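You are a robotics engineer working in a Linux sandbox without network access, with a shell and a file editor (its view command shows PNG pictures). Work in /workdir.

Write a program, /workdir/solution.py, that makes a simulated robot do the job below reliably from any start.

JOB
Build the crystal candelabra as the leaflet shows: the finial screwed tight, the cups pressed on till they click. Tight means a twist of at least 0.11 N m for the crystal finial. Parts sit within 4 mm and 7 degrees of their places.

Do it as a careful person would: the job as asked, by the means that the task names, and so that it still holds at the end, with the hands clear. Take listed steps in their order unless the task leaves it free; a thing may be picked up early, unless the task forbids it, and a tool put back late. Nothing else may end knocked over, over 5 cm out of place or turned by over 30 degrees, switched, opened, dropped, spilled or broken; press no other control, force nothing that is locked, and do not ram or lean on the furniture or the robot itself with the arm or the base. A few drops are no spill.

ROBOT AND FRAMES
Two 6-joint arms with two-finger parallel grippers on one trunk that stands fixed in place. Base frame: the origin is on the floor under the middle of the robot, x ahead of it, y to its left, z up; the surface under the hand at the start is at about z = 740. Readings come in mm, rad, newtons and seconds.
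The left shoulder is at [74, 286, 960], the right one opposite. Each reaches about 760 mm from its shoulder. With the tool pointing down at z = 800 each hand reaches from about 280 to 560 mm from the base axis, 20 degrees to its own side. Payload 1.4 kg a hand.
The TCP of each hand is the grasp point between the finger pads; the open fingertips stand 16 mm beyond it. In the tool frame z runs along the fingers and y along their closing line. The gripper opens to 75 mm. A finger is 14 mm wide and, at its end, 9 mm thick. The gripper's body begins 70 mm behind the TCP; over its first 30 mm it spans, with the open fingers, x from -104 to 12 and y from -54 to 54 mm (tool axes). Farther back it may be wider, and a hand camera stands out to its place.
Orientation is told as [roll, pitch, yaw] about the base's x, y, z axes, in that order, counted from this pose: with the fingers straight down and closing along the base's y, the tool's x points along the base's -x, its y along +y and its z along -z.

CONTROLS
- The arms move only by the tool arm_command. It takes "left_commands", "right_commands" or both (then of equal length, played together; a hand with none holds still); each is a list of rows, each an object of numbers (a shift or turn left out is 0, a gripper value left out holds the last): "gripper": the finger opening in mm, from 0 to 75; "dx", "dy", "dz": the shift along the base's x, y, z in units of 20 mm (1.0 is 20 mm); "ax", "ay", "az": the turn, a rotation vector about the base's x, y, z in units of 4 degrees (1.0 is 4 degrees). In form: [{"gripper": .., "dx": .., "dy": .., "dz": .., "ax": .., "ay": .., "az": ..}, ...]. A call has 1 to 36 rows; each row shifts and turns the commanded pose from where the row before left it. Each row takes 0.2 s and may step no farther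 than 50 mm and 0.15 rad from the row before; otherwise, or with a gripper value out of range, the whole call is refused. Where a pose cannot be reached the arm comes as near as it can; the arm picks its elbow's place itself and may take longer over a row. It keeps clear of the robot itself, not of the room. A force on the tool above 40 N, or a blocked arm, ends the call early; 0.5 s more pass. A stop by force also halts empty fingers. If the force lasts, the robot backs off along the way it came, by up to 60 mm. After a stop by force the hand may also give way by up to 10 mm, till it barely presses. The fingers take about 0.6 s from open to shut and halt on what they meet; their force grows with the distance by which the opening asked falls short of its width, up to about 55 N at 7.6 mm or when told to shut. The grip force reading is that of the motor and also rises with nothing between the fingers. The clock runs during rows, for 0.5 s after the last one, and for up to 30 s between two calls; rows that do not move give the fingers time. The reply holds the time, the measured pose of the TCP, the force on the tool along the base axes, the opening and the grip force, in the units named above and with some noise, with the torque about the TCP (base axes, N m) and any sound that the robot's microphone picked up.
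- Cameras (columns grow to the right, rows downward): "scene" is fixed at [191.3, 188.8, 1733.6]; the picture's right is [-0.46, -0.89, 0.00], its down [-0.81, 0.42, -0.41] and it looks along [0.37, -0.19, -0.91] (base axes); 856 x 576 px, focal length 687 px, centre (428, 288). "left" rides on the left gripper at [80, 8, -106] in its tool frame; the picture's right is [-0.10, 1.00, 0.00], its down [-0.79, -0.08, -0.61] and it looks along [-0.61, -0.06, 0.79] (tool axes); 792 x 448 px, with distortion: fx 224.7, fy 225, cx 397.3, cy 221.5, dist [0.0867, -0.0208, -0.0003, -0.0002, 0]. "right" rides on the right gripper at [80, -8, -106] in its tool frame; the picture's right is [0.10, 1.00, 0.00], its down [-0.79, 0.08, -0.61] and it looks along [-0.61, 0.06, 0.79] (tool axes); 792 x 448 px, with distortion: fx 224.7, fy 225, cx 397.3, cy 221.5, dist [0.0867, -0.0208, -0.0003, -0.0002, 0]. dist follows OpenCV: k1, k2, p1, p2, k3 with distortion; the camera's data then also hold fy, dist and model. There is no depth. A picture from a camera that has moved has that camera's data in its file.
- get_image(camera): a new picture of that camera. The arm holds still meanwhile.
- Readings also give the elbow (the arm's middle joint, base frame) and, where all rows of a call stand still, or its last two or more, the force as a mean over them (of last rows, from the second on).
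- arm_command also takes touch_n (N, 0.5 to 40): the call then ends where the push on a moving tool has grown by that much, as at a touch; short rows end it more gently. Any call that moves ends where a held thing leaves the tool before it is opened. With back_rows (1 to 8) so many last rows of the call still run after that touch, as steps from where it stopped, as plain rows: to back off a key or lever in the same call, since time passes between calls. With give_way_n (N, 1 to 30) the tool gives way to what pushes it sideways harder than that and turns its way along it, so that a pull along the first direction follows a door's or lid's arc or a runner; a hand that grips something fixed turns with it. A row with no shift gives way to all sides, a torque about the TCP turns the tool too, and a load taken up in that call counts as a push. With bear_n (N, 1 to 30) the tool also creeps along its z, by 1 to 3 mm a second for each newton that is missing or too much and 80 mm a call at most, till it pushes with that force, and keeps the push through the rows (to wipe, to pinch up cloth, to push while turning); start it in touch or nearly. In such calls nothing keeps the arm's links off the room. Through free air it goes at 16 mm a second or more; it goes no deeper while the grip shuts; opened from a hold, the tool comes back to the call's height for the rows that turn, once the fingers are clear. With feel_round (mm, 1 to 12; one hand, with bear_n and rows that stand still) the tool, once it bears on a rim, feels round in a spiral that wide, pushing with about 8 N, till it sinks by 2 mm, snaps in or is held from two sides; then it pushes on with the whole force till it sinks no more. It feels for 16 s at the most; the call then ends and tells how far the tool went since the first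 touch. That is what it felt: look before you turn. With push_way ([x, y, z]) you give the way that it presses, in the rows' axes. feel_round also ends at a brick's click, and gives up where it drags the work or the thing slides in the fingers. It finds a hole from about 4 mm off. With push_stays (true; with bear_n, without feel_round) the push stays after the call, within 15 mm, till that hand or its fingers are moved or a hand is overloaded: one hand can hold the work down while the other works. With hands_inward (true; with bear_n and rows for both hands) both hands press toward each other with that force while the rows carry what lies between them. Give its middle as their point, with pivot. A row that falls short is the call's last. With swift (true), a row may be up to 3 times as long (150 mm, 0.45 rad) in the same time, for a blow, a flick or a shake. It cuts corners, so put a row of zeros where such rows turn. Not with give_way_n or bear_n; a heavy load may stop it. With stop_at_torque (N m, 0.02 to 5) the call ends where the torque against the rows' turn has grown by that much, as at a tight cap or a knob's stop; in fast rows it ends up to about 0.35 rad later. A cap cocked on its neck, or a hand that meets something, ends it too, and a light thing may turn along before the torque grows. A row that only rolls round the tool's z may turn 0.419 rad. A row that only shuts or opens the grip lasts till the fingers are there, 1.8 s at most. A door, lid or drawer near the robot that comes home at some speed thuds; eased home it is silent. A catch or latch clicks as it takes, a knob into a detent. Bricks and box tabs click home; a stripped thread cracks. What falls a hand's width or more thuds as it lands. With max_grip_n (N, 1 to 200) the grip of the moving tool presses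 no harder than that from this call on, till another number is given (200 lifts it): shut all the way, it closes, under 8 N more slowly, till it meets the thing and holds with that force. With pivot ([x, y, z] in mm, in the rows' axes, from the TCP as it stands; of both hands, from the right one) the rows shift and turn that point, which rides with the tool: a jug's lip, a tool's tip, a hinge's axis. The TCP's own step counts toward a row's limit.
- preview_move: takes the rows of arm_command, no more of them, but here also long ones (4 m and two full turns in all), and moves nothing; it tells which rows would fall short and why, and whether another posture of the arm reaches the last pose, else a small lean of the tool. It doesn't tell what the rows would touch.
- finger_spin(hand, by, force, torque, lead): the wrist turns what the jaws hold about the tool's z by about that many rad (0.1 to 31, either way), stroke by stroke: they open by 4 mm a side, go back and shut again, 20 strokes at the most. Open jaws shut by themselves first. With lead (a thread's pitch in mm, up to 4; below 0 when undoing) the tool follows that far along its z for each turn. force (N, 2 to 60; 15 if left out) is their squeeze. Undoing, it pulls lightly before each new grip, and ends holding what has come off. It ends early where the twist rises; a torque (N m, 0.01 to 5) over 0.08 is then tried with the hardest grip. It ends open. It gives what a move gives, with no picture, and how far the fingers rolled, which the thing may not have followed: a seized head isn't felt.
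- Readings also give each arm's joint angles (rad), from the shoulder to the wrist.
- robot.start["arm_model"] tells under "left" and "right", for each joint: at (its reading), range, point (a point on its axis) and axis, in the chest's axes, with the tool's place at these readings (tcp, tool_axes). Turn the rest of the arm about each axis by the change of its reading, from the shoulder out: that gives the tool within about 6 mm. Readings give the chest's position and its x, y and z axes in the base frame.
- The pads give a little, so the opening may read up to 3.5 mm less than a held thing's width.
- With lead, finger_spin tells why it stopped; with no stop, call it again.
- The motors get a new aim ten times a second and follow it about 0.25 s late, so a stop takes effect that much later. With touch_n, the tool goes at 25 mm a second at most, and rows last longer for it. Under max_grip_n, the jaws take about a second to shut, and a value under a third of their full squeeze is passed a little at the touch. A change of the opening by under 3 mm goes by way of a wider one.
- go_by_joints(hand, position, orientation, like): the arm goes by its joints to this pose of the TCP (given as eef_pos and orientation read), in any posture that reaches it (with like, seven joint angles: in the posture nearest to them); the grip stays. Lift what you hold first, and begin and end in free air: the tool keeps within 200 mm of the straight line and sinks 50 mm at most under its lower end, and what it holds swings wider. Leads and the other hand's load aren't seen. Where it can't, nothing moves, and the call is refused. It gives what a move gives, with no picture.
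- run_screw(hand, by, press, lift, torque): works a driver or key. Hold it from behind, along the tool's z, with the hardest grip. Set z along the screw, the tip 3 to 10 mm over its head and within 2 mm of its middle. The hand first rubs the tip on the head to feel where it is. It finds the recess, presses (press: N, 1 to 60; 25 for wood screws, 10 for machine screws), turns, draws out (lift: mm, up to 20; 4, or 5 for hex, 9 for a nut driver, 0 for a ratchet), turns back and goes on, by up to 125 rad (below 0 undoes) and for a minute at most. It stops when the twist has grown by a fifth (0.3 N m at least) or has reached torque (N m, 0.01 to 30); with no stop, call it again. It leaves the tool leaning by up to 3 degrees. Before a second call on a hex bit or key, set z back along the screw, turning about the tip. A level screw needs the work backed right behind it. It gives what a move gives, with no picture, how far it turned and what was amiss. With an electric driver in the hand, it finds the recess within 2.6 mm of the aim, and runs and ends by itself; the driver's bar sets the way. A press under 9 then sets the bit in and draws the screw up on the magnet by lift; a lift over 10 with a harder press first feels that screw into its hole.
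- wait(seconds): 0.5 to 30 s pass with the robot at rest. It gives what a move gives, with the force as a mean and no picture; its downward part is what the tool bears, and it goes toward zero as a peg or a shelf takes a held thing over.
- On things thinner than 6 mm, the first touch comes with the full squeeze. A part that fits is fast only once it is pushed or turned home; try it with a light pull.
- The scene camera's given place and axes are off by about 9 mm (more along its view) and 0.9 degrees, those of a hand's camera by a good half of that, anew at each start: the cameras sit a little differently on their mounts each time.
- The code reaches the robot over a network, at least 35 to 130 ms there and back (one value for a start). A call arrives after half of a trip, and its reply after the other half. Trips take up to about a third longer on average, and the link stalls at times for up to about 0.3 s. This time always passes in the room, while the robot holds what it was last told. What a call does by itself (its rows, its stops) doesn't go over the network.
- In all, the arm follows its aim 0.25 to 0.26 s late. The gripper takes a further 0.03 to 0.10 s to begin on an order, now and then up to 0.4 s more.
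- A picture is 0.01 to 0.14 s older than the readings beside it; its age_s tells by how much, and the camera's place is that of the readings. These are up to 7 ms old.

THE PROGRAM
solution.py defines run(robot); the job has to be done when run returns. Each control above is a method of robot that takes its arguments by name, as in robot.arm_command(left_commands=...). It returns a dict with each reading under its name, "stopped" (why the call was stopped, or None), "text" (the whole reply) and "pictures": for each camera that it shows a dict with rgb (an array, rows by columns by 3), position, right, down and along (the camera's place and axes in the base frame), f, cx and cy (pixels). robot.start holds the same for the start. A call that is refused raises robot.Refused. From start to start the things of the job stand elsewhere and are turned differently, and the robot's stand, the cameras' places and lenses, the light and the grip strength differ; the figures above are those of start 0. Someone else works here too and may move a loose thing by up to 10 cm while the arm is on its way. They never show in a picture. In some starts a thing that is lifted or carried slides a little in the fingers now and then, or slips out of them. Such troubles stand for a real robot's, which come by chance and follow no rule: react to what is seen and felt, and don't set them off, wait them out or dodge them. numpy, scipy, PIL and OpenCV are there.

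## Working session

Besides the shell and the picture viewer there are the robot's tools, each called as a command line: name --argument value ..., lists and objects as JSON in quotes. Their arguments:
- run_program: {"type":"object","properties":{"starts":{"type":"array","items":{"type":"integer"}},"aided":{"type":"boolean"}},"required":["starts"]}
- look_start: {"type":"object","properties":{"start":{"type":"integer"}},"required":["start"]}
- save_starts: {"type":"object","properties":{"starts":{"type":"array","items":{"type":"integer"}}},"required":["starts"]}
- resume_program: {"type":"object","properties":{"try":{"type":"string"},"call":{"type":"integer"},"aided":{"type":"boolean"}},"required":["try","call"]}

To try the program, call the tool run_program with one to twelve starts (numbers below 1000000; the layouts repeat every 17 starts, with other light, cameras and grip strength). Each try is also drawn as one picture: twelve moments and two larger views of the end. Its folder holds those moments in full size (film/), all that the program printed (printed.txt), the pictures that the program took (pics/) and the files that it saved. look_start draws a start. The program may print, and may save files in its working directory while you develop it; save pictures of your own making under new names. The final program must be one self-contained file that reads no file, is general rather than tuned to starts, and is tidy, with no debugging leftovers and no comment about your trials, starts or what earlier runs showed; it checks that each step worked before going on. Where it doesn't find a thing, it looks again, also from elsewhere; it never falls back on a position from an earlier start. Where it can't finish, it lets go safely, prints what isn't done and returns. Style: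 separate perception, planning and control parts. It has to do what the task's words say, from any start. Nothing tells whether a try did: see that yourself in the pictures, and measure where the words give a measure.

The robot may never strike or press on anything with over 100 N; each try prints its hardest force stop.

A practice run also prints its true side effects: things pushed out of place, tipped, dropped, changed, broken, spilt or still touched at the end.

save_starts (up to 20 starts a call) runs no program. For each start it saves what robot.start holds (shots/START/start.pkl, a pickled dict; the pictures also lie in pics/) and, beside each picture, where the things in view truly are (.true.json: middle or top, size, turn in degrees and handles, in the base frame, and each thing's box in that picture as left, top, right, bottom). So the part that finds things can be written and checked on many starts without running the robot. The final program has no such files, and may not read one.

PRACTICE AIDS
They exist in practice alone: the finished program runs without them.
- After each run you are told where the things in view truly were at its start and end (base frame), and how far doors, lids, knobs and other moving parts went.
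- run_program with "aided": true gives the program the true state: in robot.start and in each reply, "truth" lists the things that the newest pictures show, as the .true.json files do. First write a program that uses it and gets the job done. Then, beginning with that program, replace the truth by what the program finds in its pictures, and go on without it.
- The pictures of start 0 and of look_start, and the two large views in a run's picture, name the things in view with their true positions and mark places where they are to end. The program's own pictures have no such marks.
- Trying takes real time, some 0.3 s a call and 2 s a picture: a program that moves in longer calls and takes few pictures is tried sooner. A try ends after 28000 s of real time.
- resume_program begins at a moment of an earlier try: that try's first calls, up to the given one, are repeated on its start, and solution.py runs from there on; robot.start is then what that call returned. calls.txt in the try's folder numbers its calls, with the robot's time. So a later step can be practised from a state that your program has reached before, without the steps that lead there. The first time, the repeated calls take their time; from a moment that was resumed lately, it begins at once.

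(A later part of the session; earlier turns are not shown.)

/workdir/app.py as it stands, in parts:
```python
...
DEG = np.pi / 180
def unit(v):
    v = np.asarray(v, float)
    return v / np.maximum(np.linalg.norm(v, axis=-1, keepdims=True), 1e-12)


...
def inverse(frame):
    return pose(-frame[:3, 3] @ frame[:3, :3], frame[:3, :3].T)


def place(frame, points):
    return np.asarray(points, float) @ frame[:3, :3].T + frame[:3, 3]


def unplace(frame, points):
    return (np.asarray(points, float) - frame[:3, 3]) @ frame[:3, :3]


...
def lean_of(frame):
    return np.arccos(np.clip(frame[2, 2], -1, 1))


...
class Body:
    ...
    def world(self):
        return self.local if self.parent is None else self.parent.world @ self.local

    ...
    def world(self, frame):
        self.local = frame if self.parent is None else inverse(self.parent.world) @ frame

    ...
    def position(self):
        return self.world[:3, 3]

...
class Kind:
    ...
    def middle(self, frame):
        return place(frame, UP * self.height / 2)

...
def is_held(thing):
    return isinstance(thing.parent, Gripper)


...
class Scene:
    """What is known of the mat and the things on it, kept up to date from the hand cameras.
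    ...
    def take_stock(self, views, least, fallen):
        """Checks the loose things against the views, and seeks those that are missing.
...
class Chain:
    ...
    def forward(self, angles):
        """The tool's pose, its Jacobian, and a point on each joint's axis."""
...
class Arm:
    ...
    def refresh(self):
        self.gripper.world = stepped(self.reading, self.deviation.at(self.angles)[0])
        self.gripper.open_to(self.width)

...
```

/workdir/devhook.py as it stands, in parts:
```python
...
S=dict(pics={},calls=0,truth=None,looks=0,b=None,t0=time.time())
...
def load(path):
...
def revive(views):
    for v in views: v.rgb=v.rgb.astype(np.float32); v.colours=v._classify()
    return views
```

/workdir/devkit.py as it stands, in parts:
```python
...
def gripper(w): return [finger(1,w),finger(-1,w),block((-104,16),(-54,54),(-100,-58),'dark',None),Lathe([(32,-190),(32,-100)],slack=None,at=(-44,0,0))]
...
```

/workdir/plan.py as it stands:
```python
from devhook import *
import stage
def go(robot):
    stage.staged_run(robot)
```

```bash
cd /workdir; n=$(grep -n "does not get to its place" runs/038_start407/dev.log | cut -d: -f1); sed -n "$((n-13)),$((n+1))p" runs/038_start407/dev.log | cut -c1-235 | sed 's/  */ /g'
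```

```text
902 t1849.6 r n19 d[ 19.7 -208.4 -146.9 35.8 48.9 -82.8] at[ 377.7 -326. 821.4] lag[ 2.9 2.2 3.9 0.2 -1.4 1.2] F[-1.0, 0.3, 0.4] T[0.02, 0.01, 0.03] w41.0 g0.0 
## pick white taper candle [ 368.8 -262.7 756.7] lean 90 right [-81.7 -35.5]
 LOOK 221 cpu0.7 r q0.72/415 d[ 0.9 0.6 0.9 0.3 0.3 -0.1]
 white taper candle 0.83/88 moved[-0.1 1.2 0. -0. -0. -0.3] +-[0.2 0.4 0. 0. 0. 0.2] at[ 368.7 -261.5 756.7] lean90.0 err[-3.2 0.6 0.6] true[376.0, -317.0, 758.0] tilt90 yaw-172.0
904 t1852.7 r n7 d[ -1.7 0.4 -53. -0.6 -0.9 -0. ] at[ 377.2 -327.5 770.7] lag[ 4.1 0.4 6.2 0.2 -1.3 0.6] F[0.8, -0.3, -0.4] T[0.01, 0.03, 0.01] w41.0 g0.1 
905 t1853.7 r n2 d[-6.2 0.6 -3.6 0.6 1.2 -0.4] at[ 374.4 -327.2 768.6] lag[ 7.5 0.1 7.7 -0.1 -2. 0.6] F[0.5, 0.3, 2.0] T[-0.08, 0.02, 0.04] w40.9 g0.0 
906 t1854.8 r n2 d[ 0.6 -1.6 -2.6 0.1 0.2 -0.2] at[ 374.3 -328. 768.4] lag[ 6.9 0.9 10.1 0.6 -1.8 0.4] F[-0.2, 1.2, 3.0] T[-0.08, 0.03, 0.03] w40.9 g0.1 
907 t1855.8 r n2 d[-0.3 -0.4 -2.9 0.2 0.3 -0.1] at[ 374.6 -328.1 768.1] lag[ 7.5 1.2 12.7 0.7 -1.6 0.3] F[-0.2, -0.9, 4.1] T[-0.14, 0.11, 0.04] w40.9 g0.2 
908 t1856.9 r n2 d[-1.1 -0. -3. 0.2 0.4 -0.1] at[ 374.7 -327.9 768.1] lag[ 8.7 1.4 15.7 0.8 -2.1 0.2] F[-0.2, -0.7, 5.7] T[-0.19, 0.07, 0.08] w40.9 g0.0 
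909 t1858.0 r n2 d[-1.2 0.2 -3. 0.2 0.5 -0.1] at[ 374.8 -328.4 768.1] lag[ 9.9 0.7 18.7 1.7 -2.1 -0.2] F[0.3, 0.3, 5.9] T[-0.17, 0.07, 0.08] w40.9 g0.0 
910 t1859.0 r n2 d[-1.5 0.2 -3. 0.3 0.5 -0.1] at[ 374.8 -328.5 767.8] lag[11.4 0.3 21.4 1.4 -2.6 -0.3] F[2.0, -2.4, 7.0] T[-0.2, 0.09, 0.16] w40.9 g0.1 
911 t1860.3 r n2 d[-1.5 0.3 -3. 0.3 0.5 -0.1] at[ 374.8 -328.2 767.6] lag[12.9 0.4 24.2 1.7 -3.1 -0.6] F[0.9, -2.1, 8.5] T[-0.29, 0.16, 0.15] w40.9 g0.0 
912 t1861.3 r n2 d[-1.5 0.5 -3. 0.3 0.5 -0. ] at[ 374.6 -328.6 767.3] lag[14.2 -0.6 26.9 2. -3.5 -0.8] F[2.0, -3.7, 9.5] T[-0.28, 0.15, 0.15] w40.4 g0.2 
## A step did not work: the right hand does not get to its place.
913 t1862.5 l n0 d[0. 0. 0. 0. 0. 0.] at[356.1 92.9 961.4] lag[-3.6 2.2 -1.1 0.6 -0.2 -0.2] F[-0.7, -0.1, -0.8] T[0.02, 0.04, -0.05] w20.1 g0.0 {'seconds': 0.5} 
```

```bash
cd /workdir; export OMP_NUM_THREADS=1 OPENBLAS_NUM_THREADS=1; cat > t29.py <<'E'
from devhook import *
import pickle,glob,re
def wrist(b,a):
    a.refresh()
    tool,J,pts=a.chain.forward(a.angles)
    P=place(a.gripper.world@inverse(tool),pts)
    return P,(a.gripper.world@inverse(tool))[:3,:3]@J[3:]
out=[]
for run in sys.argv[1:]:
    R=pickle.load(open(f'{run}/replies.pkl','rb'))
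    cur=0; lookof={}; look=1
    for l in open(f'{run}/dev.log'):
        m=re.match(r'(\d+) t',l)
        if m: lookof[int(m[1])]=look
        m=re.match(r'  LOOK (\d+)',l)
        if m: look=int(m[1])+1
    cache=(None,None)
    for n,k,r in R:
        lk=lookof.get(n)
        if lk is None or not os.path.exists(f'{run}/looks/{lk:03d}.pkl'): continue
        if cache[0]!=lk: cache=(lk,load(f'{run}/looks/{lk:03d}.pkl')[0])
        b=cache[1]; b.link.readings=r
        for a in b.arms:
            if a.side+'_commands' not in k: continue
            th=[t for t in b.scene.things if not is_held(t)]
            if not th: continue
            P,A=wrist(b,a); pts=np.vstack([place(t.world,t.kind.skin) for t in th])
            d=np.linalg.norm(pts-P[4],axis=1); q=pts[d.argmin()]-P[4]
            e1=unit(P[4]-P[3]); e2=A[:,4]; 
            out.append((d.min(),'leant' in r['text'],run[5:],n,a.side,q@A[:,3],q@A[:,4],q@np.cross(A[:,3],A[:,4]),unplace(a.gripper.world,pts[d.argmin()]).round()))
out.sort(key=first); seen=set()
for o in out:
    key=(o[2],round(o[0]/4),o[1])
    if key in seen: continue
    seen.add(key); print(f'{o[0]:.0f}',*o[1:5],np.round(o[5:8]),o[8])
    if len(seen)>45: break
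print('P4-P3 in axes',[(P[4]-P[3])@v for v in (A[:,3],A[:,4],np.cross(A[:,3],A[:,4]))], 'P5-P4',[(P[5]-P[4])@v for v in (A[:,3],A[:,4],np.cross(A[:,3],A[:,4]))])
E
time python3 t29.py runs/038_start40[0-7] runs/036_start20[0-3]
```

```text
39 True 038_start406 34 right [ 12. -20. -31.] [ -32.   66. -151.]
45 True 038_start406 278 right [-10. -32. -31.] [ -68.  -68. -135.]
46 True 038_start406 276 right [-10. -33. -31.] [ -69.  -68. -135.]
48 False 038_start406 271 right [-11. -34. -32.] [ -68.  -70. -133.]
50 True 038_start406 260 right [-12. -33. -36.] [ -68.  -69. -130.]
52 False 038_start406 269 right [-10. -38. -33.] [ -71.  -73. -132.]
54 True 038_start402 32 right [-22. -31. -38.] [ -39.   71. -123.]
56 True 038_start406 252 right [ -4. -42. -38.] [ -78.  -74. -128.]
59 True 038_start406 35 right [-24. -28. -46.] [ -46.   69. -116.]
68 False 038_start400 19 left [ 60. -16.  28.] [ -56.   66. -148.]
73 False 038_start406 31 right [ 13. -21. -69.] [ -10.   74. -121.]
77 False 038_start405 20 left [ 70. -30.  10.] [ -57.   69. -153.]
77 True 038_start406 279 right [ 34. -54. -44.] [-110.  -75. -124.]
78 False 038_start407 857 right [ 68. -37.  -8.] [   2.   84. -127.]
79 False 038_start406 889 left [-31.  67. -27.] [-132.   64. -203.]
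79 False 038_start402 30 right [-22. -38. -66.] [ -23.   79. -102.]
80 False 038_start404 797 right [75. 15. 21.] [ -70.   75. -185.]
80 False 038_start405 21 left [ 72. -32.  10.] [ -56.   71. -154.]
80 False 038_start403 468 right [ -9. -77. -21.] [ -34.  116. -145.]
82 True 038_start402 34 right [-57. -38. -44.] [-56.  78. -96.]
83 False 038_start404 799 right [78. 15. 24.] [ -71.   77. -188.]
83 False 036_start202 569 right [ 72.  35. -24.] [ -49.   73. -147.]
84 False 038_start405 691 right [67. 50. -9.] [ -21.   64. -171.]
84 False 038_start403 485 right [  9. -77. -33.] [ -49. -117. -134.]
85 False 038_start400 662 right [ 72.  37. -25.] [ -50.   72. -141.]
86 False 038_start406 257 right [ 43. -56. -48.] [-118.  -76. -120.]
86 False 038_start406 374 right [ -4. -44. -74.] [-128.   -1.  -92.]
86 False 038_start400 663 right [ 75.  36. -22.] [ -52.   75. -143.]
87 False 036_start202 601 right [ 70.  43. -29.] [ -17.   71. -173.]
87 True 038_start406 266 right [-12. -35. -79.] [-70. -70. -86.]
88 False 038_start404 793 right [81. 33.  4.] [ -53.   81. -168.]
89 False 038_start405 689 right [69. 55. -7.] [ -17.   66. -173.]
89 False 038_start403 464 right [-27. -23. -81.] [-107.    1.  -81.]
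91 False 038_start403 661 right [ 67.  58. -19.] [ -13.   65. -164.]
91 False 038_start400 21 left [ 53. -15.  72.] [ -55.   68. -104.]
92 False 038_start407 862 right [ 52. -75. -15.] [-137.  -85. -171.]
92 True 038_start406 256 right [-17. -33. -85.] [-64. -71. -81.]
92 False 038_start404 698 right [ 75.  49. -23.] [ -13.   72. -175.]
93 False 038_start402 615 left [-73. -55. -16.] [ -56.  -75. -159.]
93 False 036_start203 596 right [ 74.  50. -24.] [  -7.   69. -172.]
93 False 038_start406 371 right [  2. -50. -79.] [-133.    6.  -88.]
94 False 038_start406 743 right [ 76. -25. -50.] [  13.   95. -178.]
94 False 036_start201 591 right [ 63.  68. -16.] [  -3.   58. -160.]
95 False 038_start407 861 right [ 84. -42. -10.] [  11.   93. -119.]
96 False 038_start405 717 right [ 83.  47. -11.] [  -9.   73. -189.]
96 False 036_start200 575 right [ 76.  55. -23.] [ -29.   75. -141.]
P4-P3 in axes [np.float64(-0.05939491219883949), np.float64(-39.51267382188549), np.float64(-73.94672124348898)] P5-P4 [np.float64(6.019436230484835), np.float64(39.490252777642944), np.float64(-34.73697535015085)]
real	0m26.373s
user	0m24.392s
sys	0m0.607s
```

```bash
cd /workdir; for r in 400 402 405 406 407; do grep -n "cup has been moved" runs/038_start$r/dev.log | cut -d: -f1 | while read n; do echo "== $r line $n"; sed -n "$((n-5)),$((n))p" runs/038_start$r/dev.log | grep -v "^[0-9]* t" | cut -c1-200 | sed 's/  */ /g; s/+-\[[^]]*\]//'; done; done | head -90
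```

```text
== 400 line 952
## pick candle cup [ 448.7 -320. 745.4] lean 0 right [-1.9 31.4]
## follow candle cup [ 450.6 -320.1 745.4] True [ 440.3 -255.4 745.4]
 LOOK 130 cpu2.1 r q0.63/783 d[ 0.6 0.8 -0. 0.1 0. 0.2]
 candle cup 0.66/98 moved[-8.4 64.6 -0. 0. 0. 0. ]  at[ 440.3 -255.4 745.4] lean0.0 err[ -19.2 -174.8 0. ] true[459.0, -89.0, 764.0] tilt0 yaw-176.0
## A step did not work: the candle cup has been moved.
== 400 line 960
## pick candle cup [ 440.3 -255.4 745.4] lean 0 right [ 7.5 30.4]
## follow candle cup [ 437.4 -254.6 745.4] True [ 435.7 -228.8 745.4]
 LOOK 131 cpu2.0 r q0.65/884 d[-0.3 -0.1 0.1 0.1 -0. -0.1]
 candle cup 0.64/101 moved[-4.5 26.6 -0. 0. 0. 0. ]  at[ 435.7 -228.8 745.4] lean0.0 err[ -23.7 -148.2 0. ] true[459.0, -89.0, 764.0] tilt0 yaw-176.0
## A step did not work: the candle cup has been moved.
== 402 line 1101
## pick candle cup [416.2 -12.3 759.5] lean 90 right [39.3 55.7]
 LOOK 133 cpu1.1 r q0.68/584 d[ 1. -3.8 -3.3 -0.6 -0. 0.4]
 LOW foot@494,-9:0.37/57
 candle cup 0.62/77 moved[13.7 12.4 0. -0. 0. 3.3]  at[429.9 0.1 759.5] lean90.0 err[14.1 10.8 -0.5] true[401.0, -17.0, 763.0] tilt71 yaw113.0
## A step did not work: the candle cup has been moved.
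== 405 line 922
## NIP candle cup [490. -90.] lean 0 r [16. 50.] roll 30 skew 30
## pick candle cup [490.2 -90. 748.2] lean 0 right [15.7 50.2]
 LOOK 127 cpu0.8 r q0.69/920 d[-0.8 -1.1 1.1 -0.1 0.1 0. ]
 candle cup 0.65/85 moved[13.4 9.5 0. 0. 0. 0. ]  at[503.6 -80.5 748.2] lean0.0 err[13.3 8.5 0. ] true[489.0, -87.0, 764.0] tilt0 yaw-157.0
## A step did not work: the candle cup has been moved.
== 405 line 932
## pick candle cup [503.6 -80.5 748.2] lean 0 right [-23.6 35.2]
 LOOK 128 cpu0.8 r q0.67/950 d[-0.3 -0.4 0.2 -0.2 -0.1 0.1]
 LOW rack@536,-236:0.44/110
 candle cup 0.49/94 moved[ 2. 9. 14.5 80.7 61.1 -80.7]  at[505.6 -71.5 762.7] lean90.0 err[10.9 2. -1.5] true[489.0, -87.0, 764.0] tilt0 yaw-157.0
## A step did not work: the candle cup has been moved.
== 406 line 1406
## pick candle cup [439.4 -62. 756.3] lean 90 right [37.4 50.3]
 LOOK 181 cpu1.0 r q0.75/633 d[ 0.8 -2.1 -0.7 -0.2 -0.1 -0.1]
 LOW foot@494,-11:0.44/51
 candle cup 0.72/40 moved[ -8.7 -11. 0. -0. -0. -170.7]  at[430.7 -73. 756.3] lean90.0 err[19.9 11.7 -1.5] true[421.0, -67.0, 764.0] tilt66 yaw121.0
## A step did not work: the candle cup has been moved.
== 406 line 1443
## stock [] [('cup', [434.0, -71.0, 756.0], 90)]
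## pick candle cup [433.6 -70.8 756.3] lean 90 right [ 6.6 49.9]
 LOOK 189 cpu0.7 r q0.74/528 d[ 1.1 -1.5 -1.2 -0.2 -0.1 0.2]
 candle cup 0.67/46 moved[ -9.8 -8.4 0. -0. -0. -155.7]  at[423.8 -79.2 756.3] lean90.0 err[20.8 1. -0.5] true[416.0, -66.0, 763.0] tilt71 yaw100.0
## A step did not work: the candle cup has been moved.
== 406 line 1495
## stock [] [('cup', [387.0, 285.0, 742.0], 0)]
## pick candle cup [386.6 285.3 741.8] lean 0 left [33.3 29.9]
 LOOK 198 cpu0.6 l q0.70/219 d[-0.6 -0.8 0.3 -0.2 0. -0. ]
 candle cup 0.53/103 moved[ 20.7 8.5 14.5 115.7 21.7 -115.7]  at[407.3 293.8 756.3] lean90.0 err[-2.7 1.5 -0.5] true[394.0, 293.0, 763.0] tilt90 yaw89.0
## A step did not work: the candle cup has been moved.
== 406 line 1516
## pick candle cup [406.4 293. 756.3] lean 90 left [21. 50.4]
follow foot [493.8 -11.3 741.8] False [493.8 -11.3 741.8]
 LOOK 203 cpu0.7 l q0.75/385 d[-0. -0.3 0.1 -0.2 0. -0.3]
 LOW foot@494,-11:0.21/20
 candle cup 0.77/114 moved[ 0. -7.7 0. 0. 0. -22.3]  at[406.4 285.4 756.3] lean90.0 err[-4.5 -0.6 -0.5] true[394.0, 293.0, 763.0] tilt90 yaw89.0
## A step did not work: the candle cup has been moved.
== 407 line 1427
## stock [] [('cup', [385.0, 277.0, 746.0], 0)]
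## pick candle cup [385.3 277.5 746.1] lean 0 left [31.8 29.8]
 LOOK 176 cpu0.6 l q0.77/211 d[-0.4 -0.3 -0.2 -0.2 0. 0. ]
 candle cup 0.68/55 moved[-15.9 6.1 14.5 9.7 89.6 -9.7]  at[369.4 283.6 760.6] lean90.0 err[ 2.4 1.5 -0.5] true[379.0, 279.0, 763.0] tilt90 yaw-112.0
## A step did not work: the candle cup has been moved.
```

```bash
cd /workdir; python3 -c "
import cv2,numpy as np
L=[cv2.imread(f'runs/038_start{r}/looks/{n:03d}.jpg') for r,n in ((400,130),(400,131),(405,127),(402,133))]
L=[cv2.resize(x[:896],None,fx=.55,fy=.55,interpolation=cv2.INTER_AREA) for x in L]
cv2.imwrite('tmp/a.png',np.vstack([np.hstack(L[:2]),np.hstack(L[2:])]))"
```

```text
(no output)
```

View /workdir/tmp/a.png

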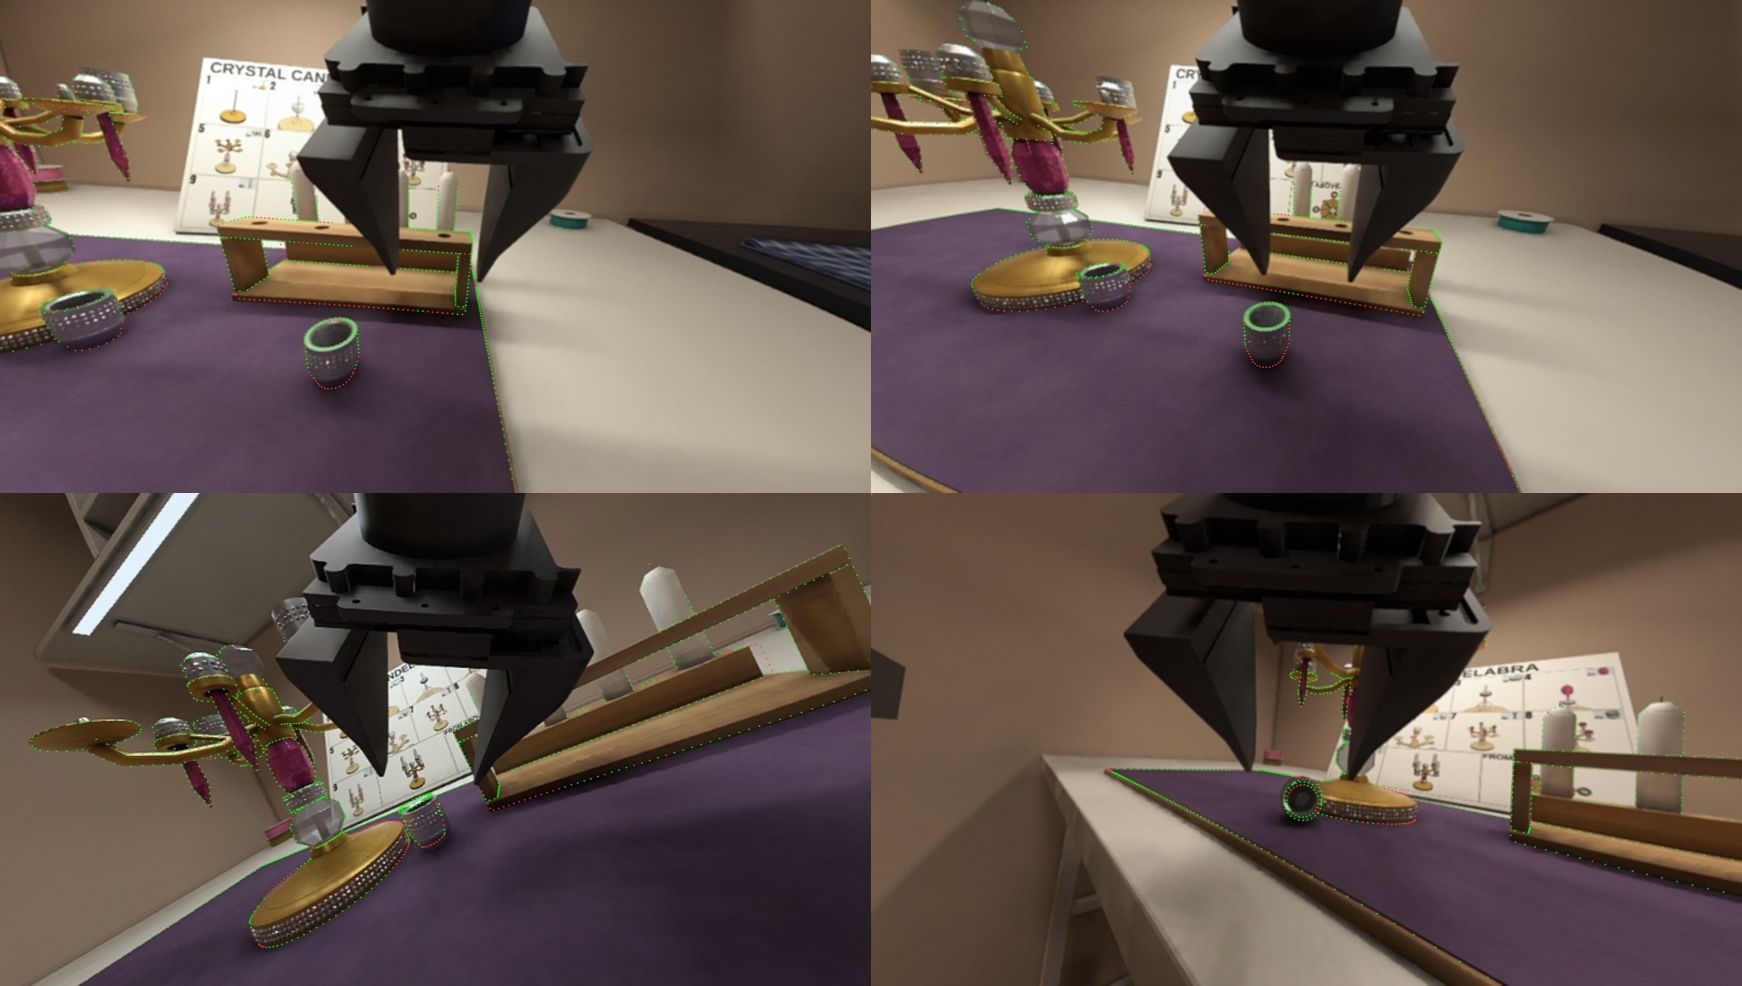

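```bash
cd /workdir; export OMP_NUM_THREADS=1 OPENBLAS_NUM_THREADS=1; cat > t30.py <<'E'
import pickle,glob,sys,re
import numpy as np
for run in sys.argv[1:]:
    R=pickle.load(open(f'{run}/replies.pkl','rb'))
    marks={}
    for l in open(f'{run}/dev.log'):
        m=re.match(r'## (crown|finial|drop|cup|candle) \w t\S+ c(\d+)',l)
        if m: marks[m[1]]=int(m[2])
    def rel(call):
        best=None
        for lk in sorted(glob.glob(f'{run}/looks/*.pics')): pass
    T=[]
    cur=0
    out=[]
    look=0; cl={}
    for l in open(f'{run}/dev.log'):
        m=re.match(r'  LOOK (\d+)',l)
        if m: look=int(m[1])
        m=re.match(r'## (crown|finial|drop|cup|candle) \w t\S+ c(\d+)',l)
        if m: cl[m[1]]=look
    for k,lk in cl.items():
        t=pickle.load(open(f'{run}/looks/{lk:03d}.pics','rb'))[1] or []
        f=[x for x in t if 'foot' in x['name']]; c=[x for x in t if 'crown' in x['name']]
        if f and c: out.append(f"{k}:{(c[0]['yaw']-f[0]['yaw']+45)%90-45:.0f}(f{f[0]['yaw']:.0f})")
    print(run[5:],*out)
E
python3 t30.py runs/036_* runs/038_*
```

```text
036_start200 crown:2(f-90) finial:2(f-94) drop:2(f-94) cup:2(f-94) candle:2(f-94)
036_start201 crown:2(f-90) finial:2(f-99) drop:2(f-99) cup:2(f-99) candle:2(f-99)
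036_start202 crown:2(f-90) finial:2(f-94) drop:2(f-94) cup:2(f-94) candle:2(f-94)
036_start203 crown:2(f-91) finial:2(f-95) drop:2(f-95) cup:2(f-95) candle:2(f-95)
036_start204 crown:2(f-90) finial:2(f-95) drop:2(f-95) cup:2(f-95) candle:1(f-94)
036_start205 crown:2(f-90) finial:2(f-96) drop:2(f-96) cup:2(f-96) candle:2(f-96)
036_start206 crown:1(f-89) finial:1(f-95) drop:1(f-95) cup:1(f-95) candle:1(f-95)
036_start207 crown:2(f-90) finial:1(f-95) drop:1(f-95) cup:1(f-95) candle:1(f-95)
036_start208 crown:2(f-89) finial:1(f-104) drop:2(f-105) cup:1(f-104) candle:1(f-104)
036_start209 crown:2(f-90) finial:1(f-97) drop:1(f-97) cup:1(f-97) candle:1(f-97)
036_start210 crown:2(f-90) finial:2(f-94) drop:2(f-94) cup:2(f-94) candle:2(f-94)
036_start211 crown:2(f-90) finial:1(f-94) drop:1(f-94) cup:1(f-94) candle:1(f-94)
038_start400 crown:2(f-90) finial:1(f-94) drop:1(f-94) cup:1(f-94) candle:1(f-94)
038_start401 crown:2(f-91)
038_start402 crown:3(f-91) finial:8(f-95) drop:8(f-95) cup:8(f-95)
038_start403 crown:2(f-90) finial:1(f-101) drop:1(f-101) cup:1(f-101) candle:1(f-101)
038_start404 crown:2(f-90) finial:1(f-95) drop:1(f-95) cup:1(f-95) candle:1(f-95)
038_start405 crown:2(f-90) finial:2(f-104) drop:2(f-104) cup:2(f-104) candle:1(f-103)
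038_start406 crown:2(f-90) finial:-20(f-94) drop:-20(f-94) cup:-19(f-94) candle:-19(f-94)
038_start407 crown:2(f-91) finial:1(f-100) drop:1(f-100) cup:2(f-100) candle:1(f-100)
```

```bash
cd /workdir; cat t18.py; cat ed.py; grep -n "## stock" runs/038_start401/dev.log | cut -c1-400; ls runs/038_start401/looks | grep stock; cat t24.py | head -40
```

```text
import sys; from devhook import *
import devhook; devhook.LOG=open('/dev/null','w'); devhook.dump=lambda *a:None
for f in sys.argv[1:]:
    b,views,least,fallen,truth=load(f); S['b']=b; revive(views); sc=b.scene
    sc0=[]; f1=Scene.strewn
    def strewn(self,views,kind,*a):
        r=f1(self,views,kind,*a); sc0.append((kind.name.split()[-1][:4],[round(float(s),2) for s,x in sorted(r,key=first,reverse=True)[:kind.count+1]])); return r
    Scene.strewn=strewn; t=time.time(); sc.take_stock(views,least,fallen); Scene.strewn=f1
    print(f[5:17],'%.0fs'%(time.time()-t),'missing',[t.name for t in sc.missing],'rackyaw %.1f'%((yaw_of(sc.rack.world)-yaw_of(sc.mat.world))/DEG),sc0,flush=True)
def sub(f,a,b,n=1):
    s=open(f'/workdir/src/{f}.py').read(); assert s.count(a)==n,(f,a,s.count(a)); open(f'/workdir/src/{f}.py','w').write(s.replace(a,b))
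9:## stock [] [('foot', [489.0, -21.0, 747.0], 0), ('rack', [528.0, -250.0, 747.0], 0), ('bead', [389.0, 279.0, 747.0], 0), ('spacer', [388.0, 204.0, 747.0], 0), ('bead', [387.0, 135.0, 747.0], 0), ('crown', [538.0, 212.0, 747.0], 0), ('finial', [375.0, -244.0, 747.0], 0), ('drop', [526.0, -332.0, 759.0], 0), ('drop', [527.0, -277.0, 759.0], 0), ('drop', [527.0, -222.0, 759.0], 0), ('drop', [529.0
69:## stock [] [('cup', [384.0, -2.0, 747.0], 0), ('finial', [442.0, -118.0, 761.0], 90)]
254:## stock [] [('finial', [411.0, -10.0, 761.0], 90), ('cup', [436.0, -90.0, 747.0], 0)]
stock_176.pkl
stock_49.pkl
stock_8.pkl
from t13 import *
import t13
def near(kind,lean,x,y,az):
    return case(kind,lean,x,y,az)
if __name__=='__main__':
    rng=np.random.default_rng(int(sys.argv[1])); n=0; res=[]
    print(case(CUP,0,464,-93,0))
    for kind in (CUP,DROP,CANDLE,CUP,FINIAL)*int(sys.argv[2]):
        while 1:
            r=rng.uniform(72,125); a=rng.uniform(-np.pi,np.pi) if rng.uniform()<.3 else rng.uniform(-np.pi,-1.2)
            x,y=int(497+r*np.cos(a)),int(-6+r*np.sin(a))
            r=case(kind,round(rng.choice(kind.rests)/DEG),x,y,int(rng.integers(-180,180)))
            if r: res.append(r); break
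    print(res.count('OK  '),len(res))
```

```bash
cd /workdir; export OMP_NUM_THREADS=1 OPENBLAS_NUM_THREADS=1; cp -r src /tmp/src_038; cat > t31.py <<'E'
# replay a stock, list the finds with scores and the truth
import sys; from devhook import *
import devhook; devhook.LOG=open('/dev/null','w'); devhook.dump=lambda *a:None
for f in sys.argv[1:]:
    b,views,least,fallen,truth=load(f); S['b']=b; revive(views); sc=b.scene
    f1=Scene.strewn; miss=list(sc.missing); print(f,'missing',[t.name.split()[-1] for t in miss],least,fallen)
    def strewn(self,views,kind,*a):
        r=f1(self,views,kind,*a); print('  ',kind.name.split()[-1][:4],[(round(float(s),2),*kind.middle(x.world)[:2].round().astype(int).tolist(),round(lean_of(x.world)/DEG)) for s,x in sorted(r,key=first,reverse=True)[:5]]); return r
    Scene.strewn=strewn; t=time.time(); r0=sc.rack.position.copy(); sc.take_stock(views,least,fallen); Scene.strewn=f1
    print('   => %.0fs'%(time.time()-t),'rack moved',sc.rack.position-r0,[(t.name.split()[-1],t.kind.middle(t.world).round().tolist(),round(lean_of(t.world)/DEG)) if t not in sc.missing else t.name for t in miss])
    print('   truth',[(t['name'].split()[-1],t['centre'],t['tilt']) for t in truth if any(m.name in t['name'] for m in miss) and t['centre'][2]<790 or 'foot' in t['name']],'foot',sc.foot.position,flush=True)
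E
python3 t31.py runs/038_start401/looks/stock_{49,176}.pkl; python3 t21.py 2>/dev/null; cat t21.py
```

```text
runs/038_start401/looks/stock_49.pkl missing ['cup', 'finial'] 0.42 True
   rack [(0.53, 528, -250, 0)]
   cup [(0.5, 384, -2, 0), (0.49, 436, -92, 0), (0.44, 438, -88, 90), (0.43, 387, -3, 180), (0.42, 436, -88, 90)]
   fini [(0.59, 436, -99, 90), (0.49, 448, -220, 0), (0.49, 440, -88, 90), (0.47, 447, -275, 0), (0.46, 440, -97, 90)]
   => 50s rack moved [-0.5  0.  -0. ] [('cup', [384.0, -2.0, 763.0], 0), ('finial', [436.0, -99.0, 761.0], 90)]
   truth [('foot', [490.0, -21.0, 838.0], 0), ('finial', [435.0, -97.0, 762.0], 78), ('cup', [386.0, 1.0, 762.0], 90), ('cup', [445.0, -220.0, 764.0], 0)] foot [490.2 -21.5 746.8]
runs/038_start401/looks/stock_176.pkl missing ['finial', 'cup'] 0.42 True
   rack [(0.45, 530, -217, 0), (0.36, 487, -176, 0)]
   cup [(0.51, 436, -90, 0), (0.47, 385, -5, 0), (0.45, 658, -61, 0), (0.44, 657, -77, 0), (0.44, 386, 0, 180)]
   fini [(0.65, 447, -276, 0), (0.56, 446, -331, 0), (0.5, 448, -221, 0), (0.5, 436, -91, 180), (0.44, 433, -98, 90)]
   => 51s rack moved [0.1 0.2 0. ] [('finial', [393.0, -5.0, 761.0], 90), ('cup', [436.0, -90.0, 763.0], 0)]
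   truth [('foot', [490.0, -21.0, 838.0], 0), ('finial', [435.0, -97.0, 762.0], 78), ('cup', [386.0, 1.0, 762.0], 90), ('cup', [445.0, -220.0, 764.0], 0)] foot [490.4 -21.  746.8]
# replays a look
import sys,pickle,time,devhook
from devhook import *
def load_look(folder,n):
    b,arms,loose,a,k,truth=load(f'runs/{folder}/looks/{n:03d}.pkl'); pics,_=pickle.load(open(f'runs/{folder}/looks/{n:03d}.pics','rb'))
    for p in pics.values(): p['rgb']=cv2.imdecode(p['rgb'],1)
    b.link.picture=lambda c:pics[c]
    return b,arms,loose,a,k
if __name__=='__main__':
    b,arms,loose,a,k=load_look(sys.argv[1],int(sys.argv[2])); sc=b.scene
    print([x.doubt()/U for x in arms]); pred=[x.gripper.world for x in arms]
    v=sc.views(arms); o0=[Outline(x,[sc.mat]+sc.things,sc.hands()) for x in v]; [o.search(3) for o in o0]; ims=[paint(o) for o in o0]
    t=time.process_time(); out=sc.look(arms,loose,*a,**k)
    print([(round(o.quality(),2),difference(x.gripper.world,p)/U) for o,x,p in zip(out,arms,pred)],time.process_time()-t)
    cv2.imwrite('tmp/a.png',cv2.resize(np.vstack(ims+[paint(o) for o in out]),None,fx=.6,fy=.6,interpolation=cv2.INTER_AREA)[...,::-1])
```

```bash
cd /workdir; export OMP_NUM_THREADS=1 OPENBLAS_NUM_THREADS=1; cat > t32.py <<'E'
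import pickle,glob,collections
C=collections.defaultdict(set)
for f in glob.glob('runs/0[23]*/looks/*.pics'):
    try: t=pickle.load(open(f,'rb'))[1] or []
    except Exception: continue
    for x in t:
        if x['tilt']>8 and x['centre'][2]<772: C[x['name']].add((f[5:17],x['tilt'],int(x['centre'][2])))
for k,v in C.items(): print(k,sorted(collections.Counter((t,z) for _,t,z in v).items()))
E
time python3 t32.py
```

```text
white taper candle [((90, 758), 1), ((90, 759), 3)]
pink crystal drop [((83, 755), 1), ((84, 754), 3), ((84, 755), 3), ((85, 755), 4)]
candle cup [((66, 764), 2), ((71, 763), 2), ((90, 762), 2), ((90, 763), 4)]
crystal finial [((78, 762), 2), ((90, 762), 1)]
crystal ball bead [((48, 768), 1)]
real	0m31.443s
user	0m2.159s
sys	0m4.281s
```

```bash
cd /workdir; grep -h "^## follow" runs/03[2468]*/dev.log | awk '{print $3,$4}' | sed 's/\[.*//' | sort | uniq -c; grep -n "crown" runs/038_start406/dev.log | grep -v "^.*LOW" | head -24 | cut -c1-220 | sed 's/  */ /g; s/+-\[[^]]*\]//'
```

```text
     12 candle cup
      8 crown 
      2 crystal ball
      6 crystal finial
      2 foot 
      3 pink barrel
     11 rack 
      3 rhinestone spacer
9:## stock [] [('foot', [495.0, -11.0, 742.0], 0), ('rack', [539.0, -238.0, 742.0], 0), ('bead', [387.0, 288.0, 742.0], 0), ('spacer', [388.0, 213.0, 742.0], 0), ('bead', [389.0, 143.0, 742.0], 0), ('crown', [538.0, 225.
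70:## follow crown [537.6 224.7 741.8] True [507.2 150.1 741.8]
81:## follow crown [507.2 150.1 741.8] True [504. 140.3 741.8]
208:## pick crown [504. 140.3 741.8] lean 0 left [-7.9 35.1]
211: crown 0.74/517 moved[-0.3 0.4 0. 0. -0. 0.3]  at[503.7 140.7 741.8] lean0.0 err[-2.7 -0.1 -0.2] true[505.0, 147.0, 770.0] tilt0 yaw-45.0
237:## stock [] [('crown', [503.0, 140.0, 742.0], 0)]
239:## pick crown [503.5 140.4 741.8] lean 0 left [-68.1 35.6]
243: crown 0.75/506 moved[-0.1 0.4 0. -0. 0. 0. ]  at[503.4 140.8 741.8] lean0.0 err[-3. 0.8 -0.2] true[505.0, 146.0, 770.0] tilt0 yaw-48.0
250: crown 0.73/610 moved[-0.1 -0.1 0. -0.2 0.3 0. ]  at[504.2 140.1 767.9] lean0.5 err[-2. -1.1 -0.1] true[505.0, 147.0, 796.0] tilt0 yaw-48.0
271:## stock [] [('crown', [503.0, 142.0, 742.0], 0)]
273:## pick crown [503.4 141.9 741.8] lean 0 left [39.9 34.9]
275: crown 0.73/530 moved[-0.1 -0.2 -0. -0. 0. 0. ]  at[503.3 141.7 741.8] lean0.0 err[-2.9 0.4 -0.2] true[505.0, 147.0, 770.0] tilt0 yaw-52.0
282: crown 0.75/568 moved[-0.5 0.2 0. 0.5 0.6 -0. ]  at[503.7 138.8 764.8] lean0.6 err[-3.6 -0.3 -0.3] true[506.0, 145.0, 793.0] tilt1 yaw-52.0
288: crown 0.76/570 0.72/254 moved[ 0.2 -0. -0.1 -0.1 -0.1 -0. ]  at[497.8 -13.8 940.3] lean1.2 err[0.4 0.3 0.2] true[496.0, -8.0, 968.0] tilt1 yaw-88.0
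296: crown 0.76/571 0.73/250 moved[-0. -0.1 0. -0. 0. -0. ]  at[496.8 -10.5 929.3] lean0.6 err[ 0.9 -0. -0.8] true[495.0, -5.0, 958.0] tilt1 yaw-88.0
312: crown 0.75/518 0.75/304 moved[ 0.3 -0.7 -0.8 -0. -0. -0.1]  at[496.4 -11.4 866.6] lean0.1 err[0.4 0.3 0.5] true[495.0, -6.0, 894.0] tilt0 yaw-88.0
313:## crown l t35 c206 452s in6
346: crown 0.72/74 moved[ 0. 0. -0.2 0.3 -0.1 -0. ]  at[496.3 -11.2 866.4] lean0.1 err[0.2 0.4 0.3] true[495.0, -6.0, 894.0] tilt0 yaw-88.0
425: crown 0.00/0 moved[-0. 0. -0. 0. 0. 0.]  at[497. -11. 866.4] lean0.1 err[-0.1 -0.8 0.3] true[496.0, -4.0, 894.0] tilt0 yaw-109.0
432: crown 0.34/338 0.38/558 moved[ 0.3 0.2 0.1 0.2 0.1 -0.4]  at[498.9 -11. 866.5] lean0.8 err[ 0.6 -1. 0.4] true[496.0, -4.0, 894.0] tilt0 yaw-109.0
439: crown 0.34/339 0.28/732 moved[-0.1 0.2 0.3 0.1 -0.2 -0.2]  at[499.4 -11.2 866.8] lean1.0 err[ 0.8 -1. 0.7] true[496.0, -4.0, 894.0] tilt0 yaw-109.0
440:## A step did not work: the crown is not seen where it was.
465:## stock [] [('crown', [497.0, -10.0, 866.0], 0)]
472: crown 0.71/342 0.66/593 moved[ 0.7 -0.8 -0.5 0.4 0.2 -0.3]  at[497. -9.2 865.6] lean0.2 err[-0.8 0.2 -0.4] true[496.0, -4.0, 894.0] tilt0 yaw-109.0
```

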